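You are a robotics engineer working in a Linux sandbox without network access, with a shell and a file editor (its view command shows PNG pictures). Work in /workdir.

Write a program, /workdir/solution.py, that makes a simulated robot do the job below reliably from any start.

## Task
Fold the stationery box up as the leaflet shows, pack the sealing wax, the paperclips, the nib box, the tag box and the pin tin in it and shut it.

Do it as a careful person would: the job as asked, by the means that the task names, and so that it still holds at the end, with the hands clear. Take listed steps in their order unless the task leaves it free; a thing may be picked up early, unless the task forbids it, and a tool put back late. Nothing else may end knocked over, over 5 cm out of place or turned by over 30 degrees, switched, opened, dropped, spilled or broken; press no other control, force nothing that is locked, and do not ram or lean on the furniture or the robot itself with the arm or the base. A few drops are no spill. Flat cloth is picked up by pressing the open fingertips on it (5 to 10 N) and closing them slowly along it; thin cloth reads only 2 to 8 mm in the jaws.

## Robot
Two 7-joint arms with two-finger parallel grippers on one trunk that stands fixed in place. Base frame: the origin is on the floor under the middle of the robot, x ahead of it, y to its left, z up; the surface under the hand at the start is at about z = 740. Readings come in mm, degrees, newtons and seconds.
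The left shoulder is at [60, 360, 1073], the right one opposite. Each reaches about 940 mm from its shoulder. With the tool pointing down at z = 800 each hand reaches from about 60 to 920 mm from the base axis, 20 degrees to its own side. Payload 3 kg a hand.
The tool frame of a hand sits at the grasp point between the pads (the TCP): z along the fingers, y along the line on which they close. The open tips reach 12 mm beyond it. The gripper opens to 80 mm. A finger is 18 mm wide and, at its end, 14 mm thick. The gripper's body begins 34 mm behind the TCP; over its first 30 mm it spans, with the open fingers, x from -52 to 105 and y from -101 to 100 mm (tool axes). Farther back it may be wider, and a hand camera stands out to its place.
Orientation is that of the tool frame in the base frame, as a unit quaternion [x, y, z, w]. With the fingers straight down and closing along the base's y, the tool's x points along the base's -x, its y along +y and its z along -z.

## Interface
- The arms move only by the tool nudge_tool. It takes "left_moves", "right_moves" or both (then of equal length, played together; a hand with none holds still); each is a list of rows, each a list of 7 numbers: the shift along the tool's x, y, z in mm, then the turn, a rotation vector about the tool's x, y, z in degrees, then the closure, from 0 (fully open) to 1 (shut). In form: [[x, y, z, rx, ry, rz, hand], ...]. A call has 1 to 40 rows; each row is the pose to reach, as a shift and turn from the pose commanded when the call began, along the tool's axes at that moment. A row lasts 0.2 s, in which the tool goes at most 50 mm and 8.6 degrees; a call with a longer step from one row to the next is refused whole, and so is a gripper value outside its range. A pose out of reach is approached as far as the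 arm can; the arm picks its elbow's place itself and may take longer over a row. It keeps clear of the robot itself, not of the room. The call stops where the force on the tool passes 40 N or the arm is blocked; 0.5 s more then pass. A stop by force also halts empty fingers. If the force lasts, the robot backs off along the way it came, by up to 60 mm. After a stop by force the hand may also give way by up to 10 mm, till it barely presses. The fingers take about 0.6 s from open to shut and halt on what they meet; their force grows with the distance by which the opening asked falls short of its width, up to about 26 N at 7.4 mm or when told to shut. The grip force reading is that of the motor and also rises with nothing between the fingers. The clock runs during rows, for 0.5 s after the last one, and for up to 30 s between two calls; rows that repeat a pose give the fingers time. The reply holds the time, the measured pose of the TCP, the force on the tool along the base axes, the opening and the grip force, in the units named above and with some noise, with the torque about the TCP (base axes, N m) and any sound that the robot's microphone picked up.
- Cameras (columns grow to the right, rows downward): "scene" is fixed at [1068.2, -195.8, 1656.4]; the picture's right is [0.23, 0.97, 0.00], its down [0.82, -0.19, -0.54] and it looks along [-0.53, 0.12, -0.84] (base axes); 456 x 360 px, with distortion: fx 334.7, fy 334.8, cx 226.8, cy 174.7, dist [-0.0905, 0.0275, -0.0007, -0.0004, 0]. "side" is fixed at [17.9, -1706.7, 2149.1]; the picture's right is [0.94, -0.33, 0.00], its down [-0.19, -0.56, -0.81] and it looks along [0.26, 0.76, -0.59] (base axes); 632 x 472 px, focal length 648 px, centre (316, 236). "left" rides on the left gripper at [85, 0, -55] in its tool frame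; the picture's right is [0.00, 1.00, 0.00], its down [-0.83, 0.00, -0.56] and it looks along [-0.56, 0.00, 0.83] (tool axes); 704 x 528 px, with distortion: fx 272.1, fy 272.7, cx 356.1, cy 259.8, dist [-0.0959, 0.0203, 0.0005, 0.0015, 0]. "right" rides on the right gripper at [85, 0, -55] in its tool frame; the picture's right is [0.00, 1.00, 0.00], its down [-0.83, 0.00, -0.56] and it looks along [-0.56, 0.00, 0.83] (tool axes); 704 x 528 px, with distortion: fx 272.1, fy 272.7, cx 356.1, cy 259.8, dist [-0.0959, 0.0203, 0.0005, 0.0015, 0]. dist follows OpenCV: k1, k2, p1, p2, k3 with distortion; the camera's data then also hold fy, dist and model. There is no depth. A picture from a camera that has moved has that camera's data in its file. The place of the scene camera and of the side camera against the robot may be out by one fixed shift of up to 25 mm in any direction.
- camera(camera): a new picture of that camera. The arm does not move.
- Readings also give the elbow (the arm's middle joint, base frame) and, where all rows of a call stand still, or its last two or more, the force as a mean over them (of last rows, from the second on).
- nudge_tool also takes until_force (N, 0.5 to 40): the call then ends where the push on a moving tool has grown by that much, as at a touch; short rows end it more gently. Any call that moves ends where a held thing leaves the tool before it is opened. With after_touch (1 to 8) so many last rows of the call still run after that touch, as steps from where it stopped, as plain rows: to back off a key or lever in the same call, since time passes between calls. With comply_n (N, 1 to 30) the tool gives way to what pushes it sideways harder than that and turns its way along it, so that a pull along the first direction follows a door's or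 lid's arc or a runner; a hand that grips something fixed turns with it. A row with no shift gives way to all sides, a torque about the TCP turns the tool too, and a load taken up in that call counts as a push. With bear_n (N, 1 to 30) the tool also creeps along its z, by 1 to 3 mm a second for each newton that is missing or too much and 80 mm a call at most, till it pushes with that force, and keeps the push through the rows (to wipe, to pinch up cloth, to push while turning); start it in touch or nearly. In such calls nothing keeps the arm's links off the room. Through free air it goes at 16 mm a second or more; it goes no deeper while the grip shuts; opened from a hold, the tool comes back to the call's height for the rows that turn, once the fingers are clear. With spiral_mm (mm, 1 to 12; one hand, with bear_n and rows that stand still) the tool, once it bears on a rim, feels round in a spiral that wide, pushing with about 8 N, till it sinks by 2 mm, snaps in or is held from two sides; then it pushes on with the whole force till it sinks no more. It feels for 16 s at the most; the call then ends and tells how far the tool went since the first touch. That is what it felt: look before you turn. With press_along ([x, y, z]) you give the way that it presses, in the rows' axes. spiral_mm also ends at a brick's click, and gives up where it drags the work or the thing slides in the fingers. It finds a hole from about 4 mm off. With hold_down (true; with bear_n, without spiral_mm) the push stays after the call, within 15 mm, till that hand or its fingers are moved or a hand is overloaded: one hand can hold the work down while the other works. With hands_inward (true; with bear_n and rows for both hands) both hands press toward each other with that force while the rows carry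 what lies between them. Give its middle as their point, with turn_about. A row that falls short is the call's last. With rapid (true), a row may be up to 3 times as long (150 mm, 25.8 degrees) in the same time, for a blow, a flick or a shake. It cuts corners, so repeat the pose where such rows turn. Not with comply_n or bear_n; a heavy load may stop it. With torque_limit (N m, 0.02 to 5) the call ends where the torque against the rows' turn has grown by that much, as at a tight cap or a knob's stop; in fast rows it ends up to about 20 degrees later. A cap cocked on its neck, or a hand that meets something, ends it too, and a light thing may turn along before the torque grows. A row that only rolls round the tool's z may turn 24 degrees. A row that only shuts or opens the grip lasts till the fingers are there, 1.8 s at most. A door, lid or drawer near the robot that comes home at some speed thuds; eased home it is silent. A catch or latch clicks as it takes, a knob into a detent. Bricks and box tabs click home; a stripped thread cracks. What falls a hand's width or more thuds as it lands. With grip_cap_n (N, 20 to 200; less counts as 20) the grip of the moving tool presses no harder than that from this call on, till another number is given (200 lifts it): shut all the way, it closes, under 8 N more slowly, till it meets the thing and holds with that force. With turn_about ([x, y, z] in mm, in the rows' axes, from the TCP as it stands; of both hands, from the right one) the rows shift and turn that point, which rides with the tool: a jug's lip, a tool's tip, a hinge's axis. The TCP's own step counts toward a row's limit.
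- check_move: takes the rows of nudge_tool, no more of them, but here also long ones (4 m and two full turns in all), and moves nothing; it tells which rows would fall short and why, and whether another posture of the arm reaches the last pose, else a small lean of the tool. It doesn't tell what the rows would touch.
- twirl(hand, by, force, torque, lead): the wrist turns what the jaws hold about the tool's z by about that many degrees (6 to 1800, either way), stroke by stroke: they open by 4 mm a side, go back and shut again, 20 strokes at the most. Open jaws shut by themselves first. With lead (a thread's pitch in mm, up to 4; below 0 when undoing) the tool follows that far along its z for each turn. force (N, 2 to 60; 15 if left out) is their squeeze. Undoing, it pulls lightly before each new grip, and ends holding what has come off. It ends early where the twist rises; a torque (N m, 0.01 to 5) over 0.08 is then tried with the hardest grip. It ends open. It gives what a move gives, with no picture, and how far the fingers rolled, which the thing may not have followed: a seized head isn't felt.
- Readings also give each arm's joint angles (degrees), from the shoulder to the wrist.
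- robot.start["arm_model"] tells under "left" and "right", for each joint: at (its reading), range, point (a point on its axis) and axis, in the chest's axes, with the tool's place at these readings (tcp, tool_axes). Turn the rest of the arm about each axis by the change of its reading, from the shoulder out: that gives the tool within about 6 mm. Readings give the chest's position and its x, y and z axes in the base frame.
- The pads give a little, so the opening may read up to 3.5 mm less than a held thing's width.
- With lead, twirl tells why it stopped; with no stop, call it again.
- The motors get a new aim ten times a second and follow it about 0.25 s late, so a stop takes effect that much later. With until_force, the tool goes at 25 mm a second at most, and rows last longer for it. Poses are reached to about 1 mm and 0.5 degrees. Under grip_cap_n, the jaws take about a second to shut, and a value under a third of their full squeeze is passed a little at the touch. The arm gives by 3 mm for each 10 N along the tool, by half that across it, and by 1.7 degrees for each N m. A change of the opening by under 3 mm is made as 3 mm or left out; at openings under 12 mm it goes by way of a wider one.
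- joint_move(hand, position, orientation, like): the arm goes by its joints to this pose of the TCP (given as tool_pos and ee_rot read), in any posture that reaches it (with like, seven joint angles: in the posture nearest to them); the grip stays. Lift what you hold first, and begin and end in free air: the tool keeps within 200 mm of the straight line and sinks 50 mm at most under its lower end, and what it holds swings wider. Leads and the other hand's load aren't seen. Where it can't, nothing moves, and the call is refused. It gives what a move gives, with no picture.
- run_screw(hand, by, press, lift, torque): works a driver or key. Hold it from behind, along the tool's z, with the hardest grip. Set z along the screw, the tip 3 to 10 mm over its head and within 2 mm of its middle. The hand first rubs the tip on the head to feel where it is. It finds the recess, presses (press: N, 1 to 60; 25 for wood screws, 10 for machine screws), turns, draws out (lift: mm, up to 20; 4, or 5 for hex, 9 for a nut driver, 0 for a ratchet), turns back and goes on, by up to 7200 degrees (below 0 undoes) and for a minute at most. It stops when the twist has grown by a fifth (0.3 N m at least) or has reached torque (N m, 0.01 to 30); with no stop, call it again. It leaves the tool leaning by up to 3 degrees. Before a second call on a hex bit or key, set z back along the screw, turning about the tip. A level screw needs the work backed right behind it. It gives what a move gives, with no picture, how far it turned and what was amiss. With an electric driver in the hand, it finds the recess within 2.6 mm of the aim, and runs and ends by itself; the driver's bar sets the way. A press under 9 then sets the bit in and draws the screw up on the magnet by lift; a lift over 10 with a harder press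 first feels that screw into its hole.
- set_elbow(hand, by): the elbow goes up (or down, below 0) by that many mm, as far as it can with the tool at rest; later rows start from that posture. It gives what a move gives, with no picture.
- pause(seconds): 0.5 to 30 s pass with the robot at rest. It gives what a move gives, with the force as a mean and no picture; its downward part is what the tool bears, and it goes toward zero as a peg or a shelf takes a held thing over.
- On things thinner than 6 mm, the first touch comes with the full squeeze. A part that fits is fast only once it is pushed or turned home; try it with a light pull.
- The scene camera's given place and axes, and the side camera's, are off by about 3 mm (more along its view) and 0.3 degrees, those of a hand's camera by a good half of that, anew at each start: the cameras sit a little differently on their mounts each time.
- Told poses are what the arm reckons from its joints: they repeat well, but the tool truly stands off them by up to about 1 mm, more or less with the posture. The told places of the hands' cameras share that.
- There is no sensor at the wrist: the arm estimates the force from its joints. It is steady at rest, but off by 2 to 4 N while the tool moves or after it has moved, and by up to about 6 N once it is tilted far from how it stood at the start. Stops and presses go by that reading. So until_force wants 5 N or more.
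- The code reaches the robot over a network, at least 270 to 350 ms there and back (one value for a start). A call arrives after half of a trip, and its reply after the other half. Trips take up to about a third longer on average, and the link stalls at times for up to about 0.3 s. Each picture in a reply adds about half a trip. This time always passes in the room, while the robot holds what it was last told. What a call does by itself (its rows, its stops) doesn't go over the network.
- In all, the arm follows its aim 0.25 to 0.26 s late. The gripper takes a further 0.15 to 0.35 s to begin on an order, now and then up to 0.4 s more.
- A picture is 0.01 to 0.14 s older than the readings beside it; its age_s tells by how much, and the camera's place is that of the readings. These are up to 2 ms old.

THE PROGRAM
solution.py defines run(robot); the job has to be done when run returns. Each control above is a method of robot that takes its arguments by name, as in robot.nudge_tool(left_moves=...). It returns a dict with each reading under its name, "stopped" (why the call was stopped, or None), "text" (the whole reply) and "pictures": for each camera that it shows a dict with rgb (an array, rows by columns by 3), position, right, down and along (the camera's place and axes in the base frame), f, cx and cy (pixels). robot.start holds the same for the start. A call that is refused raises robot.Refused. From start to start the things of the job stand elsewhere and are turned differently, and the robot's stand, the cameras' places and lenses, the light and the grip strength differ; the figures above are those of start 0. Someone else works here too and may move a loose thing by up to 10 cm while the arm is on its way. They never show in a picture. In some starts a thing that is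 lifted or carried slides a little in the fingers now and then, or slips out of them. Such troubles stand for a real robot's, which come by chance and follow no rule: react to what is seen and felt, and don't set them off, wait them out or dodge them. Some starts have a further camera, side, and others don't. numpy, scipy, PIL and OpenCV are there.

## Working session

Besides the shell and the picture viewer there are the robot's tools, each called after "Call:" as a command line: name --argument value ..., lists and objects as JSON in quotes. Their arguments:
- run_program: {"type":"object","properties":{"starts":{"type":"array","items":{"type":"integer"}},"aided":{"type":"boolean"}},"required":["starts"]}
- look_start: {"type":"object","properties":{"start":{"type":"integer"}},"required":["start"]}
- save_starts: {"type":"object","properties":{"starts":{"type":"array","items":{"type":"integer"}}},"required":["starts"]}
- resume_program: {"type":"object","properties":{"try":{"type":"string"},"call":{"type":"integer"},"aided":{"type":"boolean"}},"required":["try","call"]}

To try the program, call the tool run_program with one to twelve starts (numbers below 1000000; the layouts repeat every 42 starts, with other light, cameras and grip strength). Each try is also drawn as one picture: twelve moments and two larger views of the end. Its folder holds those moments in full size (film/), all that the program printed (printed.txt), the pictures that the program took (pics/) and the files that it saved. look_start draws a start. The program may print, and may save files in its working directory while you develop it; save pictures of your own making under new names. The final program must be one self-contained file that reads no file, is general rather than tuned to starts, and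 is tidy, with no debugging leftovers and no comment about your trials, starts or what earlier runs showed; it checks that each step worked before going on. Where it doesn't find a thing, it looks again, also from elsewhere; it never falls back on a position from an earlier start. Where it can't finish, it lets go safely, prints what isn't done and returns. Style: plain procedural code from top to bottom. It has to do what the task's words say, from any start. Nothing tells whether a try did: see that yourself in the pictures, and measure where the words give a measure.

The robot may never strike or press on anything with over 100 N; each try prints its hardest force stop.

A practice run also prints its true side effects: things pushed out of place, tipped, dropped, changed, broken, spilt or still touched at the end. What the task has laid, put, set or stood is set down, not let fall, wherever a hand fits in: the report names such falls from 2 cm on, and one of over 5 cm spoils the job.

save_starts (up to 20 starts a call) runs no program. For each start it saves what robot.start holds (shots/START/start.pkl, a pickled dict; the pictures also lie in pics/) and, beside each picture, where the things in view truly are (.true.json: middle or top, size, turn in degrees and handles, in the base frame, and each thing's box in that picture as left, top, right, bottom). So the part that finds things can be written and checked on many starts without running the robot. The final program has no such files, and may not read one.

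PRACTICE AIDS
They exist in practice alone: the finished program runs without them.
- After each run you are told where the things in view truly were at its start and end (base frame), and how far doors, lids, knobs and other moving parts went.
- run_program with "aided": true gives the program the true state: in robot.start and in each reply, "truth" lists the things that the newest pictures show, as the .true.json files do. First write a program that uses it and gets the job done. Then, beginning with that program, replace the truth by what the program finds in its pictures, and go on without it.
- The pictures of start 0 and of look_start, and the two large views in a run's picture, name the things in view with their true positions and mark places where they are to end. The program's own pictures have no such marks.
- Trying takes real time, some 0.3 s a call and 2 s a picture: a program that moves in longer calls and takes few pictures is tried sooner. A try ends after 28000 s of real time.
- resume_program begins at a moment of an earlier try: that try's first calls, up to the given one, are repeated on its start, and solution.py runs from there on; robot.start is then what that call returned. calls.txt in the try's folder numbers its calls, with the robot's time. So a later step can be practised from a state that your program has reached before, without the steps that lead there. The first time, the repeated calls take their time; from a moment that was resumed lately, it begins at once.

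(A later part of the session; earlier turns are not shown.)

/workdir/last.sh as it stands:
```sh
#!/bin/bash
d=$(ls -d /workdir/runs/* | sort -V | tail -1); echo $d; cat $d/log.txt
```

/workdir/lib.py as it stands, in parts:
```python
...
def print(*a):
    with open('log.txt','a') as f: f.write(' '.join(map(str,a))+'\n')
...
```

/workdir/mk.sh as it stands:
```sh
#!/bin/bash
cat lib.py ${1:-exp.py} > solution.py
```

View /workdir/pics/a.png

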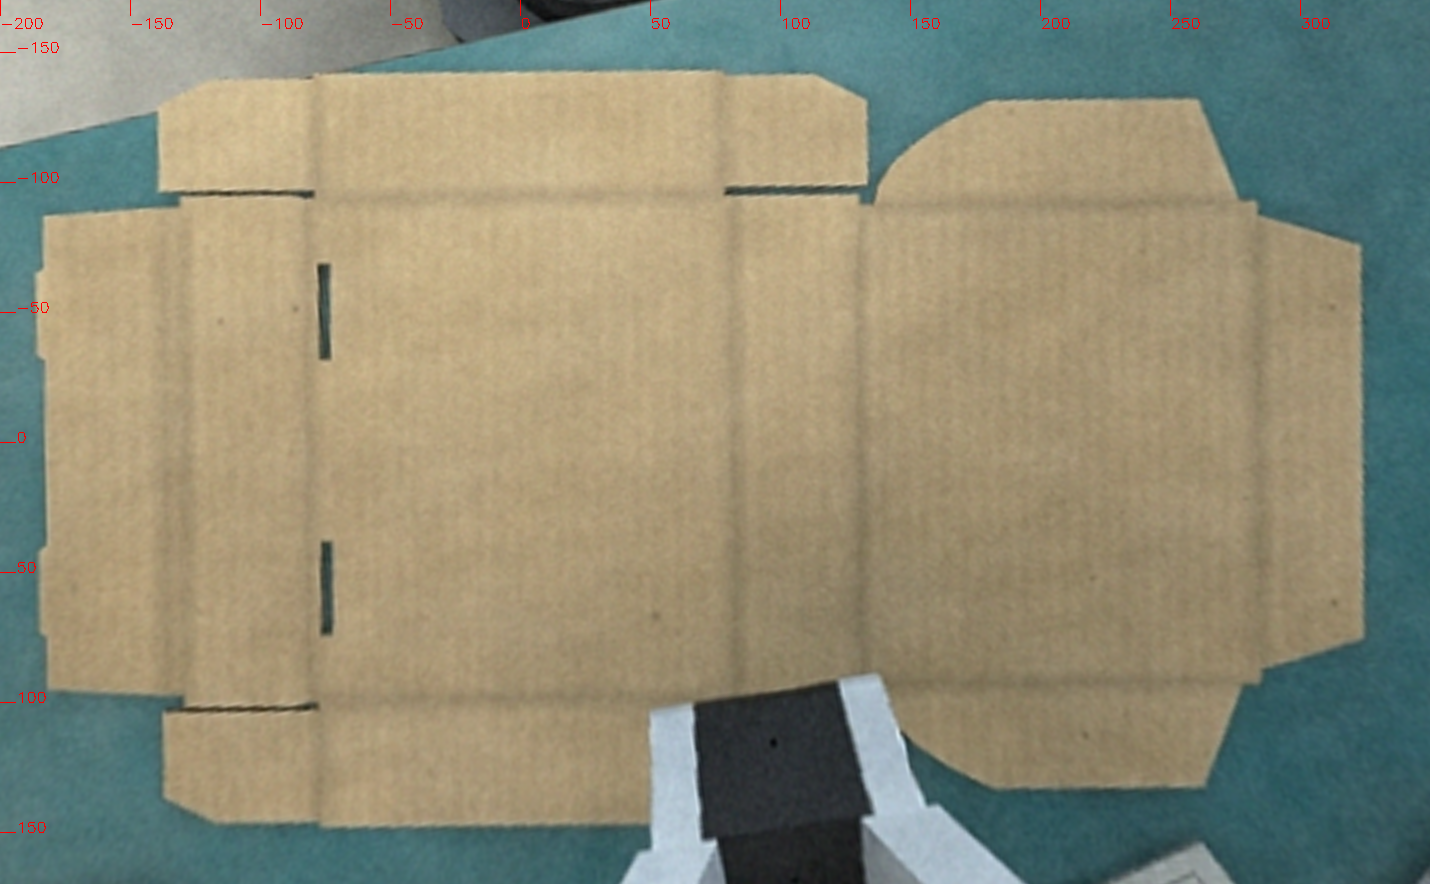

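```bash
cd /workdir && cp lib.py lib_old.py && python3 - <<'E'
import pickle
s=pickle.load(open('shots/0/start.pkl','rb'))
m=s['arm_model']
for h in m:
    print(h, m[h] if not isinstance(m[h],dict) else {k:v for k,v in m[h].items()})
print(s['text'][:1500])
E
python3 - <<'E'
import json,glob
for s in range(42):
    T={}
    for f in glob.glob(f'/workdir/shots/{s}/pics/*.true.json'):
        for t in json.load(open(f))['things']: T[t['name']]=t
    b=T['stationery box']; print(s,b['centre'][:2],b['yaw'],[n for n in T if not n.startswith('stat') and n not in('sealing wax','paperclips','nib box','tag box','pin tin')],end=' | ')
E
```

```text
left {'at': [19.77, 0.38, 4.77, 125.73, 0.1, 53.93, 24.6], 'range': [[-164.0, 164.0], [-99.0, 99.0], [-164.0, 164.0], [6.0, 174.0], [-164.0, 164.0], [-33.0, 179.0], [-209.0, 119.0]], 'point': [[60.0, 360.0, 0.0], [60.0, 360.0, 0.0], [62.0, 359.3, 316.0], [137.0, 325.0, 315.4], [463.4, 175.9, 155.7], [463.4, 175.9, 155.7], [543.3, 139.3, 48.7]], 'axis': [[0.0, 0.0, -1.0], [0.3383, 0.941, 0.0], [-0.0063, 0.0023, -1.0], [0.4153, 0.9097, -0.0006], [-0.7347, 0.3358, 0.5894], [0.4143, 0.9101, -0.002], [0.0016, 0.0015, 1.0]], 'slides': [False, False, False, False, False, False, False], 'tcp': [543.2, 139.1, -51.3], 'tool_axes': [[-1.0, -0.0021, 0.0016], [-0.0021, 1.0, -0.0015], [-0.0016, -0.0015, -1.0]]}
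right {'at': [1.46, -8.03, 0.35, 139.06, 0.06, 48.93, 1.78], 'range': [[-164.0, 164.0], [-99.0, 99.0], [-164.0, 164.0], [6.0, 174.0], [-164.0, 164.0], [-33.0, 179.0], [-209.0, 119.0]], 'point': [[60.0, -360.0, 0.0], [60.0, -360.0, 0.0], [15.9, -361.1, 312.9], [97.5, -358.5, 324.4], [441.2, -347.9, 134.6], [441.2, -347.9, 134.6], [529.2, -345.2, 27.7]], 'axis': [[0.0, 0.0, 1.0], [-0.0254, 0.9997, 0.0], [-0.1396, -0.0036, 0.9902], [-0.0315, 0.9995, -0.0009], [0.754, 0.0232, -0.6564], [-0.0307, 0.9995, 0.0], [0.0007, 0.0, -1.0]], 'slides': [False, False, False, False, False, False, False], 'tcp': [529.3, -345.2, -72.3], 'tool_axes': [[-1.0, 0.0003, -0.0007], [0.0003, 1.0, 0.0], [0.0007, 0.0, -1.0]]}
t: 0.0
left_tool_pos: [543.2, 139.0, 1021.7]
left_ee_rot: [-0.001, 1.0, -0.001, -0.001]
left_force: [0.0, 0.0, 0.0]
left_moment: [0.0, 0.0, 0.0]
left_grip_width: 80.0
left_grip_force: 0.2
left_joint angles: [19.8, 0.4, 4.8, 125.7, 0.1, 53.9, 24.6]
left_elbow: [137.1, 325.0, 1387.9]
right_tool_pos: [529.4, -345.4, 1000.8]
right_ee_rot: [0.0, 1.0, 0.0, 0.0]
right_force: [0.0, 0.0, 0.0]
right_moment: [0.0, 0.0, 0.0]
right_grip_width: 80.0
right_grip_force: 0.1
right_joint angles: [1.5, -8.0, 0.3, 139.1, 0.1, 48.9, 1.8]
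right_elbow: [97.0, -359.0, 1396.8]
chest position: [-0.0, 0.1, 1073.0]
chest axes: [[1.0, -0.0004, 0.0], [0.0004, 1.0, 0.0], [0.0, 0.0, 1.0]]
0 [556.0, -35.0] -8.0 [] | 1 [680.0, 249.0] 123.0 [] | 2 [592.0, 225.0] 150.0 [] | 3 [676.0, 169.0] 29.0 [] | 4 [555.0, -100.0] -10.0 [] | 5 [574.0, 23.0] 18.0 [] | 6 [654.0, 146.0] -159.0 [] | 7 [711.0, 138.0] -6.0 [] | 8 [644.0, 79.0] 4.0 [] | 9 [551.0, 229.0] -171.0 [] | 10 [576.0, 35.0] -10.0 [] | 11 [593.0, 110.0] -176.0 [] | 12 [602.0, -35.0] 25.0 [] | 13 [659.0, 28.0] -4.0 [] | 14 [596.0, -14.0] -178.0 [] | 15 [580.0, -117.0] -29.0 [] | 16 [671.0, 15.0] 34.0 [] | 17 [621.0, -53.0] 26.0 [] | 18 [619.0, 37.0] 3.0 [] | 19 [538.0, 103.0] -148.0 [] | 20 [588.0, 119.0] -8.0 [] | 21 [689.0, -12.0] 15.0 [] | 22 [700.0, -35.0] -12.0 [] | 23 [579.0, 39.0] 52.0 [] | 24 [620.0, 1.0] 14.0 [] | 25 [541.0, 148.0] 5.0 [] | 26 [674.0, 42.0] -5.0 [] | 27 [626.0, 100.0] 15.0 [] | 28 [597.0, 123.0] 45.0 [] | 29 [607.0, -90.0] -9.0 [] | 30 [569.0, 106.0] 18.0 [] | 31 [651.0, 188.0] 17.0 [] | 32 [593.0, -21.0] -16.0 [] | 33 [603.0, -66.0] 19.0 [] | 34 [582.0, 119.0] -162.0 [] | 35 [543.0, 69.0] 15.0 [] | 36 [628.0, 87.0] 17.0 [] | 37 [561.0, -123.0] -26.0 [] | 38 [559.0, 320.0] 170.0 [] | 39 [581.0, 169.0] 20.0 [] | 40 [678.0, -5.0] 33.0 [] | 41 [609.0, 133.0] 33.0 [] | 
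```

```bash
cd /workdir && cat > lib.py <<'E'
import numpy as np, cv2, json
from scipy.spatial.transform import Rotation as Rot
S={}
def print(*a):
    with open('log.txt','a') as f: f.write(' '.join(map(str,a))+'\n')
np.set_printoptions(suppress=True,linewidth=200,formatter={'float_kind':lambda x:f'{x:.1f}'})
def V(*a): return np.array(a,float)
EX,EY,UP=np.eye(3)
TABLE=740
HANDS=('left','right')
def other(h): return HANDS[h=='left']
def rot(axis,a): return Rot.from_rotvec(np.radians(a)*np.array(axis,float)).as_matrix()
def cs(a): return np.cos(np.radians(a)),np.sin(np.radians(a))
def meas(h): return np.array(S['r'][h+'_tool_pos'],float), Rot.from_quat(S['r'][h+'_ee_rot']).as_matrix()
def force(h): return np.array(S['r'][h+'_force'],float)
def sync(h): S['cmd'][h]=meas(h)
def begin(robot):
    S['robot']=robot; S['r']=robot.start
    if 'left_tool_pos' not in S['r']: S['r']=robot.pause(seconds=0.5)
    S['cmd']={h:meas(h) for h in HANDS}
    S['g']={h:(1. if S['r'][h+'_grip_width']<2 else max(0,round(1-S['r'][h+'_grip_width']/80,3))) for h in HANDS}
def rows_of(h,path,step,turn):
    p0,R0=S['cmd'][h]; out=[]
    for p,R,*g in path:
        w=Rot.from_matrix(R@R0.T).as_rotvec()
        n=int(max(1,np.ceil(np.linalg.norm(p-p0)/step),np.ceil(np.degrees(np.linalg.norm(w))/turn)))
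        gg=g[0] if g else (out[-1][2] if out else S['g'][h])
        out+=[(p0+(p-p0)*k/n,Rot.from_rotvec(w*k/n).as_matrix()@R0,gg) for k in range(1,n+1)]
        p0,R0=p,R
    return out
def move(paths,step=40,turn=7.5,settle=0,**kw):
    rows={h:rows_of(h,p,step,turn) for h,p in paths.items()}
    n=max(len(v) for v in rows.values())+settle
    for v in rows.values(): v+=[v[-1]]*(n-len(v))
    for a in range(0,n,40):
        args={}
        for h,v in rows.items():
            p0,R0=S['cmd'][h]
            args[h+'_moves']=[[*map(float,R0.T@(p-p0)),*map(float,Rot.from_matrix(R0.T@R).as_rotvec(degrees=True)),float(g)] for p,R,g in v[a:a+40]]
        r=S['r']=S['robot'].nudge_tool(**args,**kw); S['n']=S.get('n',0)+1
        short='out of reach' in r['text']
        for h,v in rows.items():
            p,R,g=v[a:a+40][-1]; S['cmd'][h]=(p,R); S['g'][h]=g
            if r['stopped'] or short or 'bear_n' in kw: sync(h)
        extra=[l for l in r['text'].split('\n') if l.split(':')[0] not in KNOWN]
        if extra: print('   !',r['t'],[e.split('; the commanded')[0][:200] for e in extra])
        if r['stopped'] or short: return r['stopped'] or 'short'
KNOWN={h+k for h in HANDS for k in('_tool_pos','_ee_rot','_force','_still pressing with','_mean force','_moment','_grip_width','_grip_force','_joint angles','_elbow'," joints allow a turn about the tool's z of")}|{'t','chest position','chest axes'}
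def snap(c):
    r=S['robot'].camera(camera=c); S['last_truth']=r.get('truth'); return r['pictures'][c]
def angles(tr=None):
    tr=tr if tr is not None else S['r'].get('truth',[])
    o=[]
    for t in tr or []:
        n=t['name'].replace('stationery box ','')
        if 'now' in t and abs(t['now'])>=0.5: o.append(''.join(w[0] for w in n.split())+('p' if n=='lid flap' else '')+f"={t['now']:.0f}")
        elif n=='stationery box': o.append(f"@{t['centre'][0]:.0f},{t['centre'][1]:.0f},{t['yaw']:.0f}"+(f",tilt{t['tilt']}" if t['tilt'] else ''))
    return ' '.join(sorted(o))
def look(c):
    snap(c); print('   seen',c,angles(S['last_truth']))
def W(p): return S['B'][0]+S['B'][1]@np.array(p,float)
def show(tag,*hs):
    s=f"{S['r']['t']:.1f} {tag}"
    for h in hs:
        p,R=meas(h); c,B=S['B']
        s+=f" | {h[0]} {B.T@(p+12*R[:,2]-c)} F{B.T@force(h)}"+(f" w{S['r'][h+'_grip_width']}" if S['r'][h+'_grip_width']>1 else '')
    print(s,'|',angles())
def frame(x,y,yaw): S['B']=(V(x,y,TABLE),rot(UP,yaw))
def true_frame():
    tr={t['name'].replace('stationery box ',''):t for t in S['r']['truth']}
    if 'stationery box' not in tr: return
    c=np.array(tr['stationery box']['centre'][:2]); y0=tr['stationery box']['yaw']
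    P={'back wall':(0,81.5),'front wall':(0,-81.5),'left side':(-96.5,0),'right side':(96.5,0)}
    a=[(0,0)]+[P[n] for n in P if n in tr]; b=[c]+[tr[n]['pivot'][:2] for n in P if n in tr]
    a=np.array(a,float);b=np.array(b,float);a0=a-a.mean(0);b0=b-b.mean(0)
    yaw=np.degrees(np.arctan2((a0[:,0]*b0[:,1]-a0[:,1]*b0[:,0]).sum(),(a0*b0).sum())) if len(a)>2 else y0
    c=b.mean(0)-rot(UP,yaw)[:2,:2]@a.mean(0)
    frame(c[0],c[1],yaw)
def hand_at(d): return 'left' if (S['B'][1]@d)[1]>0 else 'right'
def near(): return -EX*np.sign(S['B'][1][0,0])
def attitude(cam,toward=EX,lean=0):
    return rot(np.cross(UP,toward),lean)@np.column_stack([cam,np.cross(cam,UP),-UP])
def tip(p,R,off=(0,0,12)): return W(np.array(p,float)-R@np.array(off,float)),S['B'][1]@R
def where(h,off=(0,0,12)):
    p,R=meas(h); return S['B'][1].T@(p+R@np.array(off,float)-S['B'][0])
def along(h,d): return [float(x) for x in S['cmd'][h][1].T@S['B'][1]@np.array(d,float)]
def corner(R,u,w=0):
    return max((V(x,y,12) for x in(-9,9) for y in(-14-w/2,14+w/2)),key=lambda o:(R@o)@(u-UP))
def go(paths,**kw):
    r=move(paths,settle=1,**kw)
    for h in paths: sync(h)
    return r
def rise(h,z):
    p,R=S['cmd'][h]; return (V(p[0],p[1],max(p[2],TABLE+z)),R)
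def heading(h,R):
    s=1 if h=='left' else -1
    return (np.degrees(np.arctan2(s*R[1,0],-R[0,0]))+100)%360-100
def fly(h,pose,g,z=110):
    up=rise(h,z); top=V(*pose[0][:2],max(pose[0][2],TABLE+z))
    a,b=heading(h,up[1]),heading(h,pose[1]); path=[up]
    if abs(a-b)>100:
        for k in(1/3,2/3):
            c,s=cs(a+(b-a)*k); path.append((up[0]+(top-up[0])*k,attitude(V(-c,s if h=='left' else -s,0))))
    return path+[(top,pose[1],g),(*pose,g)]
def hold(h,n=25):
    move({h:[S['cmd'][h]]*7},bear_n=n,hold_down=True,press_along=along(h,-UP))
def hold_at(h,p,R,w,n=25,z=110):
    pose=tip(V(p[0],p[1],6)+R@corner(R,0*UP,w)*V(1,1,0),R,corner(R,0*UP,w))
    go({h:fly(h,pose,1-w/80,z)}); hold(h,n); show('hold',h)
def away(h,d,far=210,z=150):
    p,R=S['cmd'][h]; q=W(d*far+z*UP)
    go({h:[rise(h,z),(q,R)]})
def lift_flat(h,hinge,u,L,R,first=40,last=60):
    off=corner(R,u); edge=hinge-u*L
    def arc(a0,a1,n):
        q=where(h,off); f=lambda a:L*(-u*cs(a)[0]+UP*cs(a)[1])
        return [tip(q+f(a)-f(a0),R,off) for a in np.linspace(a0,a1,n+1)[1:]]
    go({h:[tip(edge-4*u+0.0*UP,R,off)]},step=10)
    move({h:[S['cmd'][h]]*6},bear_n=8,press_along=along(h,u)); show('edge',h)
    shift=(where(h,off)-edge)@u
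    move({h:arc(0,first,9)},bear_n=8,press_along=along(h,u-0.2*UP)); show('up',h)
    z=where(h,off)[2]; out=edge+(shift-6)*u
    go({h:[tip(out+z*UP,R,off),tip(out+4*UP,R,off),tip(out+5*u+1.5*UP,R,off)]},step=15); show('off',h)
    move({h:[S['cmd'][h]]*5},bear_n=6,press_along=along(h,u))
    move({h:arc(12,last,10)},bear_n=6,press_along=along(h,u-0.4*UP)); show('up',h)
    return shift
def push_over(h,hinge,u,r,R,a0,a1):
    off=corner(R,u); path=[]
    for a in np.linspace(a0,a1,int((a1-a0)/10)+2):
        c,s=cs(a)
        path.append(tip(hinge+1.4*UP+r*(-u*c+UP*s)+1.4*(-u*s-UP*c),R,off))
    move({h:path},step=10,settle=2); show(f'over {a1}',h)
    go({h:[tip(hinge-5*u+r*0.8*UP,R,off),tip(hinge-30*u+(r+10)*UP,R,off)]},step=15); show('released')
def fold_side(out,a1=128):
    u=-out; h=hand_at(out); H=other(h)
    own=EY if hand_at(EY)==h else -EY
    R=attitude(near(),own,15); hinge=96.5*out+45*own
    if out@near()>0: hold_at(H,45*u-60*own,attitude(-own,-own,20),60)
    else: hold_at(H,30*u-55*own,attitude(near(),-own,15),0)
    go({h:fly(h,tip(hinge-55*u+12*UP,R,corner(R,u)),1)})
    snap(h); true_frame()
    lift_flat(h,hinge,u,48.5,R); true_frame()
    push_over(h,hinge,u,38,R,75,a1)
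    go({h:[rise(h,130)],H:[rise(H,130)]})
    a,b=meas(h),meas(H)
    go({h:[(W(own*170+130*UP),a[1])],H:[(W(-own*170+130*UP),b[1])]})
def fold_ear(h,out,end,a1,lean=24):
    R=attitude(near()); path=[]
    c,s=cs(lean); up=out*s+UP*c; inn=-out*c+UP*s
    hinge=96.5*out+78.1*end+1.4*UP
    for a in np.linspace(-15,a1,16):
        c,s=cs(a)
        d=inn*s+end*c; n=-inn*c+end*s
        q=hinge+np.interp(a,[75,105],[42,30])*up+np.interp(a,[75,105],[42,28])*d+1.4*n
        q=q-out*np.interp(a,[75,105],[-9,9])+end*19; q[2]=26
        path.append(tip(q,R))
    go({h:fly(h,path[0],1,85)})
    move({h:path},step=10,settle=2); show(f'ear {out[0]} {end[1]}',h)
    go({h:path[-2:6:-2]+[(path[6][0]+55*UP,path[6][1])]},step=20); show('released')
E
cat > exp.py <<'E'
def run(robot):
    begin(robot); true_frame()
    fold_side(near()); look('scene'); fold_side(-near()); look('scene')
    for end in(-EY,EY):
        h=hand_at(end); H=other(h)
        hold_at(H,-end*160,attitude(-end,-end,15),60,12)
        for out in(near(),-near()):
            snap(h); true_frame(); fold_ear(h,out,end,135); look(h)
        go({h:[rise(h,130)],H:[rise(H,130)]})
    look('left'); look('right'); look('scene')
E
./mk.sh
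```

```text
(no output)
```

Call:
run_program --starts '[0]' --aided true

```text
start 0: the program ran to its end; ended at 132 s after 59 calls; force stops 0; side effects: none; picture: runs/014_start0/film.png
truly, at the start (base frame, mm): stationery box middle [556.0, -35.0, 741.0], turned -8.0 degrees; sealing wax middle [571.0, -381.0, 749.0], turned -118.0 degrees; stationery box inside top [556.0, -33.0, 743.0], turned -8.0 degrees; paperclips middle [728.0, -227.0, 750.0], turned -100.0 degrees; nib box middle [554.0, 385.0, 749.0], turned 87.0 degrees; tag box middle [782.0, 302.0, 749.0], turned -51.0 degrees; pin tin middle [695.0, -416.0, 750.0], turned -120.0 degrees; stationery box lid middle [586.0, 169.0, 741.0], turned to 0.0 degrees (shut 90.0, open 0.0); stationery box back wall middle [571.0, 70.0, 741.0], turned to -0.0 degrees (shut 90.0, open 0.0); stationery box left lid wing middle [477.0, 188.0, 741.0], turned to 0.0 degrees (shut 90.0, open 0.0); stationery box left back ear middle [452.0, 87.0, 741.0], turned to 0.0 degrees (shut 90.0, open 0.0); stationery box inner wall middle [532.0, -193.0, 741.0], turned to 0.0 degrees (shut 90.0, open 0.0); stationery box lid flap middle [599.0, 264.0, 741.0], turned to 0.0 degrees (shut 90.0, open 0.0); stationery box wall top middle [536.0, -166.0, 741.0], turned to -0.0 degrees (shut 90.0, open 0.0); stationery box right lid wing middle [695.0, 156.0, 741.0], turned to 0.0 degrees (shut 90.0, open 0.0); stationery box right back ear middle [690.0, 52.0, 741.0], turned to 0.0 degrees (shut 90.0, open 0.0)
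truly, at the end (base frame, mm): stationery box middle [566.0, -32.0, 742.0], turned -10.0 degrees; sealing wax middle [571.0, -381.0, 749.0], turned -118.0 degrees; stationery box inside top [566.0, -30.0, 743.0], turned -10.0 degrees; paperclips middle [650.0, -259.0, 750.0], turned -102.0 degrees; nib box middle [554.0, 385.0, 749.0], turned 87.0 degrees; tag box middle [782.0, 302.0, 749.0], turned -51.0 degrees; pin tin middle [695.0, -416.0, 750.0], turned -120.0 degrees; stationery box right back ear middle [665.0, 43.0, 773.0], turned to 61.6 degrees (shut 90.0, open 0.0); stationery box inner wall middle [537.0, -189.0, 742.0], turned to 0.0 degrees (shut 90.0, open 0.0); stationery box wall top middle [542.0, -163.0, 742.0], turned to -0.0 degrees (shut 90.0, open 0.0); stationery box left front ear middle [460.0, -108.0, 775.0], turned to 57.9 degrees (shut 90.0, open 0.0); stationery box front wall middle [547.0, -136.0, 742.0], turned to 0.0 degrees (shut 90.0, open 0.0); stationery box right lid wing middle [712.0, 154.0, 742.0], turned to 0.1 degrees (shut 90.0, open 0.0); stationery box right front ear middle [631.0, -139.0, 774.0], turned to 58.5 degrees (shut 90.0, open 0.0); stationery box back wall middle [585.0, 72.0, 742.0], turned to -0.0 degrees (shut 90.0, open 0.0); stationery box lid middle [603.0, 171.0, 741.0], turned to 0.0 degrees (shut 90.0, open 0.0)
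truly, parts that move: stationery box lid turns from 90 (shut) to 0 (open) degrees: 0 at the start, 0 to 0 on the way, 0 at the end; stationery box back wall turns from 90 (shut) to 0 (open) degrees: -0 at the start, -0 to -0 on the way, -0 at the end; stationery box left lid wing turns from 90 (shut) to 0 (open) degrees: 0 at the start, 0 to 0.1 on the way, 0.1 at the end; stationery box left back ear turns from 90 (shut) to 0 (open) degrees: 0 at the start, 0 to 117.6 on the way, 61.4 at the end; stationery box inner wall turns from 90 (shut) to 0 (open) degrees: 0 at the start, 0 to 0.1 on the way, 0 at the end; stationery box lid flap turns from 90 (shut) to 0 (open) degrees: 0 at the start, 0 to 0 on the way, 0 at the end; stationery box wall top turns from 90 (shut) to 0 (open) degrees: -0 at the start, -0.1 to -0 on the way, -0 at the end; stationery box right lid wing turns from 90 (shut) to 0 (open) degrees: 0 at the start, 0 to 0.1 on the way, 0.1 at the end
```

```bash
cd /workdir && ./last.sh
```

```text
/workdir/runs/014_start0
6.5 hold | r [45.2 -55.0 6.0] F[-6.3 -2.5 25.3] w60.2 | @556,-35,-8
14.1 edge | l [-150.8 31.2 3.3] F[-5.7 -0.0 2.2] | @558,-35,-9
16.9 up | l [-138.5 31.9 32.6] F[-7.3 2.8 -0.3] | @560,-35,-9 ls=36
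18.9 off | l [-148.5 31.2 7.2] F[-0.9 0.5 1.2] | @560,-35,-9 ls=13
23.8 up | l [-128.5 30.6 39.1] F[-5.4 0.4 -0.4] | @560,-35,-9 ls=56
   ! 26.1 ['left hand out of reach, approached as far as the arm can: row 7 (row 7: the arm would meet the other arm; short by 6.0 mm and 0.0 degrees)']
26.1 over 128 | l [-92.6 31.9 42.1] F[-4.2 0.5 1.7] | @560,-35,-9 ls=110
28.3 released | @560,-35,-9 ls=56
   seen scene @559,-35,-9
37.9 hold | l [-30.2 51.6 3.6] F[-8.3 1.8 23.8] | @560,-35,-9 ls=56
47.3 edge | r [153.8 -32.3 3.8] F[8.2 0.2 1.5] | @561,-36,-9 ls=56
50.0 up | r [141.4 -31.1 33.0] F[2.0 -0.4 -1.7] | @560,-36,-10 ls=56 rs=10
52.2 off | r [154.8 -31.8 6.1] F[3.0 -0.1 -1.1] | @560,-36,-10 ls=56 rs=10
57.1 up | r [133.3 -32.6 38.5] F[7.3 -1.2 -1.4] | @560,-36,-10 ls=56 rs=56
60.0 over 128 | r [83.0 -31.4 38.0] F[6.9 -0.5 0.5] | @560,-36,-10 ls=56 rs=126
62.2 released | @560,-36,-10 ls=56 rs=65
   seen scene @559,-36,-10
74.4 hold | l [0.1 157.2 4.9] F[-3.5 1.0 11.2] w60.2 | @559,-36,-10
82.0 ear -1.0 -1.0 | r [-81.2 -77.9 26.5] F[-0.5 -0.9 0.4] | @554,-30,-13 lfe=113 ls=68
84.5 released | @554,-30,-13 lfe=58
   seen right @554,-30,-13 lfe=58
93.2 ear 1.0 -1.0 | r [81.7 -78.2 26.3] F[0.9 -1.8 2.0] | @564,-29,-10 rfe=114 rs=81
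95.7 released | @564,-29,-10 rfe=58
   seen right @564,-29,-10 rfe=58
104.9 hold | r [0.5 -157.5 5.5] F[-0.4 -0.7 12.5] w60.2 | @564,-29,-10 lfe=58 rfe=58
114.3 ear -1.0 1.0 | l [-80.9 78.2 26.7] F[0.9 1.6 1.8] | @558,-28,-7 lbe=118 lfe=58 ls=60 rfe=58
116.9 released | @558,-28,-7 lbe=61 lfe=58 rfe=58
   seen left @558,-28,-7 lbe=61 lfe=58 rfe=58
125.5 ear 1.0 1.0 | l [80.8 77.6 25.4] F[-0.3 2.6 2.3] | @566,-32,-10 lfe=58 rbe=119 rfe=58 rs=77
128.0 released | @566,-32,-10 lfe=58 rbe=62 rfe=58
   seen left @566,-32,-10 lfe=58 rbe=62 rfe=58
   seen left @566,-32,-10 lfe=58 rbe=62 rfe=58
   seen right @566,-32,-10 lfe=58 rbe=62 rfe=58
   seen scene @566,-32,-10 lfe=58 rbe=62 rfe=58
```

View /workdir/runs/014_start0/film.png

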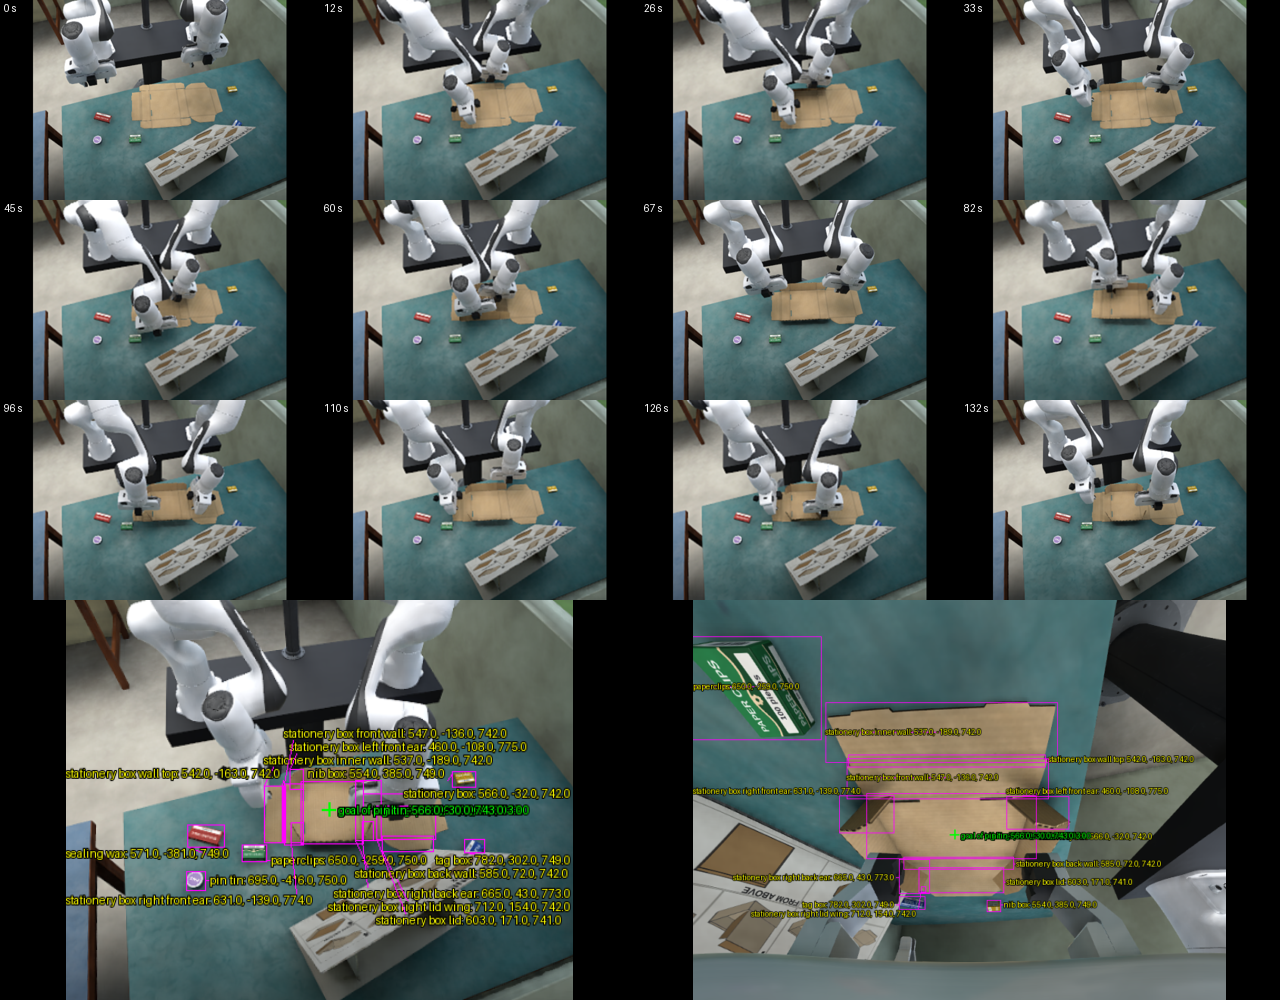

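```bash
cd /workdir && python3 - <<'E'
s=open('lib.py').read()
s=s.replace("""    if out@near()>0: hold_at(H,45*u-60*own,attitude(-own,-own,20),60)
    else: hold_at(H,30*u-55*own,attitude(near(),-own,15),0)
""","""    hold_at(H,30*u-55*own,attitude(u,-own,15),0)
""")
open('lib.py','w').write(s)
E
cat > exp.py <<'E'
def run(robot):
    begin(robot); true_frame()
    fold_side(near()); fold_side(-near()); look('scene')
    for end in(-EY,EY):
        h=hand_at(end); H=other(h)
        hold_at(H,-end*150,attitude(-end,-end,15),70,25)
        for out in(near(),-near()):
            snap(h); true_frame(); fold_ear(h,out,end,150); look(h)
        go({h:[rise(h,130)],H:[rise(H,130)]})
    look('left'); look('right'); look('scene')
E
./mk.sh
```

```text
(no output)
```

Call:
run_program --starts '[0]' --aided true

```text
start 0: the program ran to its end; ended at 134 s after 58 calls; force stops 1, the hardest at 40 N; side effects: none; picture: runs/015_start0/film.png
truly, at the start (base frame, mm): stationery box middle [556.0, -35.0, 741.0], turned -8.0 degrees; sealing wax middle [571.0, -381.0, 749.0], turned -118.0 degrees; stationery box inside top [556.0, -33.0, 743.0], turned -8.0 degrees; paperclips middle [728.0, -227.0, 750.0], turned -100.0 degrees; nib box middle [554.0, 385.0, 749.0], turned 87.0 degrees; tag box middle [782.0, 302.0, 749.0], turned -51.0 degrees; pin tin middle [695.0, -416.0, 750.0], turned -120.0 degrees; stationery box lid middle [586.0, 169.0, 741.0], turned to 0.0 degrees (shut 90.0, open 0.0); stationery box back wall middle [571.0, 70.0, 741.0], turned to -0.0 degrees (shut 90.0, open 0.0); stationery box left lid wing middle [477.0, 188.0, 741.0], turned to 0.0 degrees (shut 90.0, open 0.0); stationery box left back ear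 middle [452.0, 87.0, 741.0], turned to 0.0 degrees (shut 90.0, open 0.0); stationery box inner wall middle [532.0, -193.0, 741.0], turned to 0.0 degrees (shut 90.0, open 0.0); stationery box lid flap middle [599.0, 264.0, 741.0], turned to 0.0 degrees (shut 90.0, open 0.0); stationery box wall top middle [536.0, -166.0, 741.0], turned to -0.0 degrees (shut 90.0, open 0.0); stationery box right lid wing middle [695.0, 156.0, 741.0], turned to 0.0 degrees (shut 90.0, open 0.0); stationery box right back ear middle [690.0, 52.0, 741.0], turned to 0.0 degrees (shut 90.0, open 0.0)
truly, at the end (base frame, mm): stationery box middle [559.0, -35.0, 742.0], turned -10.0 degrees; sealing wax middle [571.0, -381.0, 749.0], turned -118.0 degrees; stationery box inside top [559.0, -33.0, 743.0], turned -10.0 degrees; paperclips middle [658.0, -287.0, 750.0], turned -100.0 degrees; nib box middle [554.0, 385.0, 749.0], turned 87.0 degrees; tag box middle [782.0, 302.0, 749.0], turned -51.0 degrees; pin tin middle [695.0, -416.0, 750.0], turned -120.0 degrees; stationery box right back ear middle [696.0, 47.0, 747.0], turned to 0.0 degrees (shut 90.0, open 0.0); stationery box inner wall middle [530.0, -192.0, 741.0], turned to 0.0 degrees (shut 90.0, open 0.0); stationery box wall top middle [535.0, -166.0, 742.0], turned to -0.0 degrees (shut 90.0, open 0.0); stationery box front wall middle [540.0, -139.0, 742.0], turned to -0.0 degrees (shut 90.0, open 0.0); stationery box right lid wing middle [705.0, 151.0, 742.0], turned to 0.1 degrees (shut 90.0, open 0.0); stationery box back wall middle [578.0, 69.0, 741.0], turned to 0.0 degrees (shut 90.0, open 0.0); stationery box right front ear middle [657.0, -162.0, 747.0], turned to 0.0 degrees (shut 90.0, open 0.0); stationery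 box right side middle [677.0, -57.0, 747.0], turned to 14.2 degrees (shut 90.0, open 0.0); stationery box left front ear middle [421.0, -119.0, 745.0], turned to 0.0 degrees (shut 90.0, open 0.0)
truly, parts that move: stationery box lid turns from 90 (shut) to 0 (open) degrees: 0 at the start, 0 to 0 on the way, 0 at the end; stationery box back wall turns from 90 (shut) to 0 (open) degrees: -0 at the start, -0 to -0 on the way, 0 at the end; stationery box left lid wing turns from 90 (shut) to 0 (open) degrees: 0 at the start, 0 to 0.1 on the way, 0.1 at the end; stationery box left back ear turns from 90 (shut) to 0 (open) degrees: 0 at the start, 0 to 0 on the way, 0 at the end; stationery box inner wall turns from 90 (shut) to 0 (open) degrees: 0 at the start, 0 to 0.1 on the way, 0 at the end; stationery box lid flap turns from 90 (shut) to 0 (open) degrees: 0 at the start, 0 to 0 on the way, 0 at the end; stationery box wall top turns from 90 (shut) to 0 (open) degrees: -0 at the start, -0.1 to -0 on the way, -0 at the end; stationery box right lid wing turns from 90 (shut) to 0 (open) degrees: 0 at the start, 0 to 0.1 on the way, 0.1 at the end
```

```bash
cd /workdir && ./last.sh; tail -5 runs/015_start0/calls.txt | cut -c1-150
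```

```text
/workdir/runs/015_start0
9.1 hold | r [30.3 -51.2 3.9] F[-8.4 -3.7 26.5] | @556,-35,-8
16.6 edge | l [-151.7 31.3 3.7] F[-5.8 1.2 1.4] | @557,-35,-8
19.3 up | l [-136.9 30.6 34.4] F[-0.1 -0.2 0.7] | @559,-35,-9 ls=8
21.4 off | l [-153.6 31.8 5.0] F[0.1 -0.4 0.7] | @559,-35,-9 ls=8
26.2 up | l [-125.7 31.5 37.9] F[-0.3 1.5 0.9] | @561,-34,-9 ls=8
   ! 28.2 ['left hand out of reach, approached as far as the arm can: row 5 (row 5: the arm would meet the other arm; short by 7.0 mm and 0.0 degrees)']
28.2 over 128 | l [-106.2 31.8 42.3] F[-1.3 0.9 1.4] | @561,-34,-9 ls=8
30.0 released | @561,-34,-9 ls=8
39.0 hold | l [-29.6 52.0 3.7] F[-6.3 2.1 24.5] | @559,-35,-10 ls=8
50.6 edge | r [153.5 -31.6 3.8] F[5.7 -0.5 0.3] | @560,-35,-10 ls=8
53.4 up | r [141.3 -31.3 34.8] F[3.0 -0.4 -0.5] | @559,-35,-10 ls=8 rs=7
55.5 off | r [155.0 -31.0 5.8] F[1.9 -0.5 -1.0] | @559,-35,-10 ls=8 rs=7
60.3 up | r [133.9 -30.5 39.9] F[2.6 -0.9 -1.5] | @559,-36,-11 ls=8 rs=14
63.4 over 128 | r [83.5 -32.1 36.3] F[2.9 0.0 -1.0] | @559,-36,-11 ls=8 rs=14
65.4 released | @559,-36,-11 ls=8 rs=14
   seen scene @558,-35,-11
77.0 hold | l [0.4 147.0 4.6] F[-8.8 1.3 24.1] w70.1 | @558,-35,-11
84.5 ear -1.0 -1.0 | r [-85.2 -74.0 26.1] F[2.2 -1.0 1.1] | @558,-35,-11 ls=8
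87.0 released | @558,-35,-11
   seen right @558,-35,-11
95.6 ear 1.0 -1.0 | r [85.4 -73.4 26.0] F[1.8 -0.8 0.5] | @559,-35,-11 rs=14
98.2 released | @559,-35,-11
   seen right @559,-35,-11
   ! 106.3 ['stops so far: 1, the hardest at 40 N', 'stopped in row 2 (right hand): the force on the tool passed its limit at 40 N (the readings are from after the stop)']
106.3 hold | r [0.0 -145.8 5.7] F[2.4 0.3 0.4] w70.1 | @558,-35,-11
   ! 111.3 ['stops so far: 1, the hardest at 40 N']
   ! 115.8 ['stops so far: 1, the hardest at 40 N']
115.8 ear -1.0 1.0 | l [-85.0 73.8 26.2] F[1.8 0.3 0.1] | @558,-35,-10 ls=8
   ! 118.3 ['stops so far: 1, the hardest at 40 N']
118.3 released | @558,-35,-10
   seen left @558,-35,-10
   ! 122.3 ['stops so far: 1, the hardest at 40 N']
   ! 126.8 ['stops so far: 1, the hardest at 40 N']
126.8 ear 1.0 1.0 | l [86.1 73.7 26.3] F[0.5 0.7 1.0] | @559,-35,-10 rs=14
   ! 129.3 ['stops so far: 1, the hardest at 40 N']
129.3 released | @559,-35,-10 rs=14
   seen left @559,-35,-10 rs=14
   ! 131.6 ['stops so far: 1, the hardest at 40 N']
   seen left @559,-35,-10 rs=14
   seen right @559,-35,-10 rs=14
   seen scene @559,-35,-10 rs=14
54 129.7 s camera
55 131.6 s nudge_tool
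56 132.0 s camera
57 132.6 s camera
58 133.3 s camera
```

```bash
cd /workdir && python3 - <<'E'
s=open('lib.py').read()
s=s.replace("KNOWN={h+k","KNOWN={'stops so far'}|{h+k")
open('lib.py','w').write(s)
E
cat > exp.py <<'E'
def elb():
    for h in HANDS: print('    ',h,'elbow',S['r'][h+'_elbow'],'q',S['r'][h+'_joint angles'])
def lift2(h,hinge,u,L,R,n=8,last=70):
    off=corner(R,u); edge=hinge-u*L
    go({h:[tip(edge-4*u+0.0*UP,R,off)]},step=10)
    move({h:[S['cmd'][h]]*6},bear_n=n,press_along=along(h,u),hold_down=True); show('edge',h)
    f=lambda a:L*(-u*cs(a)[0]+UP*cs(a)[1])
    for a in range(0,last,10):
        q=where(h,off)
        move({h:[tip(q+f(b)-f(a),R,off) for b in np.linspace(a,a+10,4)[1:]]},bear_n=n,press_along=along(h,-f(a+5)/L),hold_down=True); show(f'up {a+10}',h)
def run(robot):
    begin(robot); true_frame(); elb()
    out=near(); u=-out; h=hand_at(out); H=other(h)
    own=EY if hand_at(EY)==h else -EY
    R=attitude(near(),own,15); hinge=96.5*out+45*own
    hold_at(H,45*u-60*own,attitude(-own,-own,10),60); elb()
    go({h:fly(h,tip(hinge-55*u+12*UP,R,corner(R,u)),1)}); elb()
    snap(h); true_frame()
    lift2(h,hinge,u,48.5,R); true_frame(); elb()
    push_over(h,hinge,u,38,R,75,128); elb()
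    go({h:[rise(h,130)]})
    S['r']=robot.set_elbow(hand=h,by=-60); elb()
    S['r']=robot.set_elbow(hand=h,by=120); elb()
    sync(h); p,R=S['cmd'][h]
    go({h:[(p+V(0,60,0),R)]}); elb()
    go({h:[(p,R)]}); elb()
E
./mk.sh
```

```text
(no output)
```

Call:
run_program --starts '[0]' --aided true

```text
start 0: the program ran to its end; ended at 38 s after 20 calls; force stops 1, the hardest at 48 N; side effects: vr box is still touched; picture: runs/016_start0/film.png
truly, at the start (base frame, mm): stationery box middle [556.0, -35.0, 741.0], turned -8.0 degrees; sealing wax middle [571.0, -381.0, 749.0], turned -118.0 degrees; stationery box inside top [556.0, -33.0, 743.0], turned -8.0 degrees; paperclips middle [728.0, -227.0, 750.0], turned -100.0 degrees; nib box middle [554.0, 385.0, 749.0], turned 87.0 degrees; tag box middle [782.0, 302.0, 749.0], turned -51.0 degrees; pin tin middle [695.0, -416.0, 750.0], turned -120.0 degrees; stationery box lid middle [586.0, 169.0, 741.0], turned to 0.0 degrees (shut 90.0, open 0.0); stationery box back wall middle [571.0, 70.0, 741.0], turned to -0.0 degrees (shut 90.0, open 0.0); stationery box left lid wing middle [477.0, 188.0, 741.0], turned to 0.0 degrees (shut 90.0, open 0.0); stationery box left back ear middle [452.0, 87.0, 741.0], turned to 0.0 degrees (shut 90.0, open 0.0); stationery box inner wall middle [532.0, -193.0, 741.0], turned to 0.0 degrees (shut 90.0, open 0.0); stationery box lid flap middle [599.0, 264.0, 741.0], turned to 0.0 degrees (shut 90.0, open 0.0); stationery box wall top middle [536.0, -166.0, 741.0], turned to -0.0 degrees (shut 90.0, open 0.0); stationery box right lid wing middle [695.0, 156.0, 741.0], turned to 0.0 degrees (shut 90.0, open 0.0); stationery box right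 back ear middle [690.0, 52.0, 741.0], turned to 0.0 degrees (shut 90.0, open 0.0)
truly, at the end (base frame, mm): stationery box middle [575.0, -37.0, 741.0], turned -10.0 degrees; sealing wax middle [571.0, -381.0, 749.0], turned -118.0 degrees; stationery box inside top [575.0, -36.0, 743.0], turned -10.0 degrees; paperclips middle [728.0, -227.0, 750.0], turned -100.0 degrees; nib box middle [554.0, 385.0, 749.0], turned 87.0 degrees; tag box middle [782.0, 302.0, 749.0], turned -51.0 degrees; pin tin middle [695.0, -416.0, 750.0], turned -120.0 degrees; stationery box left side middle [462.0, -18.0, 758.0], turned to 43.6 degrees (shut 90.0, open 0.0); stationery box front wall middle [557.0, -142.0, 742.0], turned to 0.7 degrees (shut 90.0, open 0.0); stationery box wall top middle [552.0, -168.0, 742.0], turned to 0.0 degrees (shut 90.0, open 0.0); stationery box left back ear middle [481.0, 86.0, 758.0], turned to 0.0 degrees (shut 90.0, open 0.0); stationery box right front ear middle [675.0, -164.0, 742.0], turned to 0.9 degrees (shut 90.0, open 0.0); stationery box right side middle [694.0, -58.0, 742.0], turned to 0.6 degrees (shut 90.0, open 0.0); stationery box inner wall middle [547.0, -195.0, 743.0], turned to 0.0 degrees (shut 90.0, open 0.0); stationery box left front ear middle [444.0, -123.0, 758.0], turned to 0.0 degrees (shut 90.0, open 0.0); stationery box back wall middle [593.0, 67.0, 741.0], turned to -0.0 degrees (shut 90.0, open 0.0)
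truly, parts that move: stationery box lid turns from 90 (shut) to 0 (open) degrees: 0 at the start, 0 to 0 on the way, 0 at the end; stationery box back wall turns from 90 (shut) to 0 (open) degrees: -0 at the start, -0.1 to -0 on the way, -0 at the end; stationery box left lid wing turns from 90 (shut) to 0 (open) degrees: 0 at the start, 0 to 0 on the way, 0 at the end; stationery box left back ear turns from 90 (shut) to 0 (open) degrees: 0 at the start, 0 to 0 on the way, 0 at the end; stationery box inner wall turns from 90 (shut) to 0 (open) degrees: 0 at the start, 0 to 0 on the way, 0 at the end; stationery box lid flap turns from 90 (shut) to 0 (open) degrees: 0 at the start, 0 to 0 on the way, 0 at the end; stationery box wall top turns from 90 (shut) to 0 (open) degrees: -0 at the start, -0 to -0 on the way, 0 at the end; stationery box right lid wing turns from 90 (shut) to 0 (open) degrees: 0 at the start, 0 to 0 on the way, 0 at the end
```

```bash
cd /workdir && ./last.sh
```

```text
/workdir/runs/016_start0
     left elbow [137.1, 325.0, 1387.9] q [19.8, 0.4, 4.8, 125.7, 0.1, 53.9, 24.6]
     right elbow [97.0, -359.0, 1396.8] q [1.5, -8.0, 0.3, 139.1, 0.1, 48.9, 1.8]
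6.5 hold | r [45.6 -57.2 4.5] F[-7.8 -5.6 24.8] w60.2 | @556,-35,-8
     left elbow [137.1, 325.0, 1387.9] q [19.8, 0.4, 4.8, 125.7, 0.1, 53.9, 24.6]
     right elbow [311.0, -291.2, 1270.0] q [11.2, 38.6, 13.2, 118.9, 0.6, 18.4, -61.4]
     left elbow [243.0, 246.0, 1318.0] q [23.9, 27.4, 21.4, 141.5, 33.2, 5.1, 1.4]
     right elbow [311.0, -291.2, 1270.0] q [11.2, 38.6, 13.2, 118.9, 0.6, 18.4, -61.4]
14.1 edge | l [-150.5 32.9 3.4] F[-6.3 1.6 2.4] | @558,-34,-9
15.7 up 10 | l [-149.0 32.6 9.8] F[-6.5 2.0 -1.7] | @559,-35,-9 ls=8
17.2 up 20 | l [-146.3 33.2 17.3] F[-8.7 4.5 -2.3] | @560,-35,-9 ls=16
18.8 up 30 | l [-142.3 32.4 25.8] F[-8.5 4.2 -1.5] | @560,-35,-9 ls=28
20.3 up 40 | l [-137.3 33.0 32.6] F[-9.5 4.0 1.3] | @561,-35,-9 ls=37
21.8 up 50 | l [-130.4 32.9 39.6] F[-9.2 5.4 2.9] | @561,-35,-9 ls=49
23.3 up 60 | l [-122.7 32.8 45.1] F[-7.8 4.1 6.3] | @561,-35,-9 ls=61
24.8 up 70 | l [-114.2 32.6 49.2] F[-6.7 1.5 4.3] | @561,-35,-9 ls=72
     left elbow [231.9, 251.1, 1328.1] q [26.3, 24.2, 14.9, 136.2, 27.8, 14.3, 4.8]
     right elbow [312.1, -292.0, 1269.1] q [11.1, 38.9, 13.2, 118.4, 0.8, 18.4, -61.2]
   ! 26.4 ['left hand out of reach, approached as far as the arm can: row 3 (row 3: the arm would meet the other arm; short by 7.0 mm and 0.0 degrees)']
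26.4 over 128 | l [-109.6 30.4 49.2] F[-6.3 2.6 19.4] | @561,-35,-9 ls=86
   ! 27.7 ['stopped in row 3 (left hand): the force on the tool passed its limit at 48 N (the readings are from after the stop)']
27.7 released | @575,-38,-10 fw=1 ls=72 rfe=1 rs=1
     left elbow [239.0, 252.0, 1324.0] q [25.0, 25.5, 15.6, 134.8, 27.8, 13.6, 2.9]
     right elbow [312.1, -292.0, 1269.1] q [11.0, 38.8, 13.2, 118.3, 0.8, 18.6, -61.1]
   ! 28.8 ['left hand out of reach, approached as far as the arm can: row 1 (row 1: the arm would meet the other arm; short by 30.0 mm and 0.0 degrees)']
     left elbow [317.1, 389.0, 1272.8] q [-20.9, 42.2, 51.3, 132.2, -51.8, 21.4, 60.7]
     right elbow [312.1, -292.0, 1269.1] q [10.9, 38.8, 13.3, 118.3, 0.8, 18.6, -61.2]
     left elbow [243.2, 265.1, 1325.9] q [19.5, 25.0, 20.2, 135.5, 21.5, 13.3, 7.6]
     right elbow [312.1, -292.0, 1269.1] q [10.9, 38.9, 13.3, 118.3, 0.8, 18.6, -61.2]
     left elbow [239.1, 294.1, 1338.0] q [10.1, 21.9, 24.0, 141.5, 24.9, 12.3, -1.1]
     right elbow [312.1, -292.0, 1269.1] q [10.9, 38.8, 13.3, 118.3, 0.8, 18.6, -61.2]
     left elbow [248.1, 272.9, 1325.9] q [15.8, 25.5, 23.2, 135.9, 16.0, 12.9, 11.7]
     right elbow [312.1, -292.0, 1269.1] q [10.9, 38.8, 13.3, 118.3, 0.8, 18.6, -61.2]
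```

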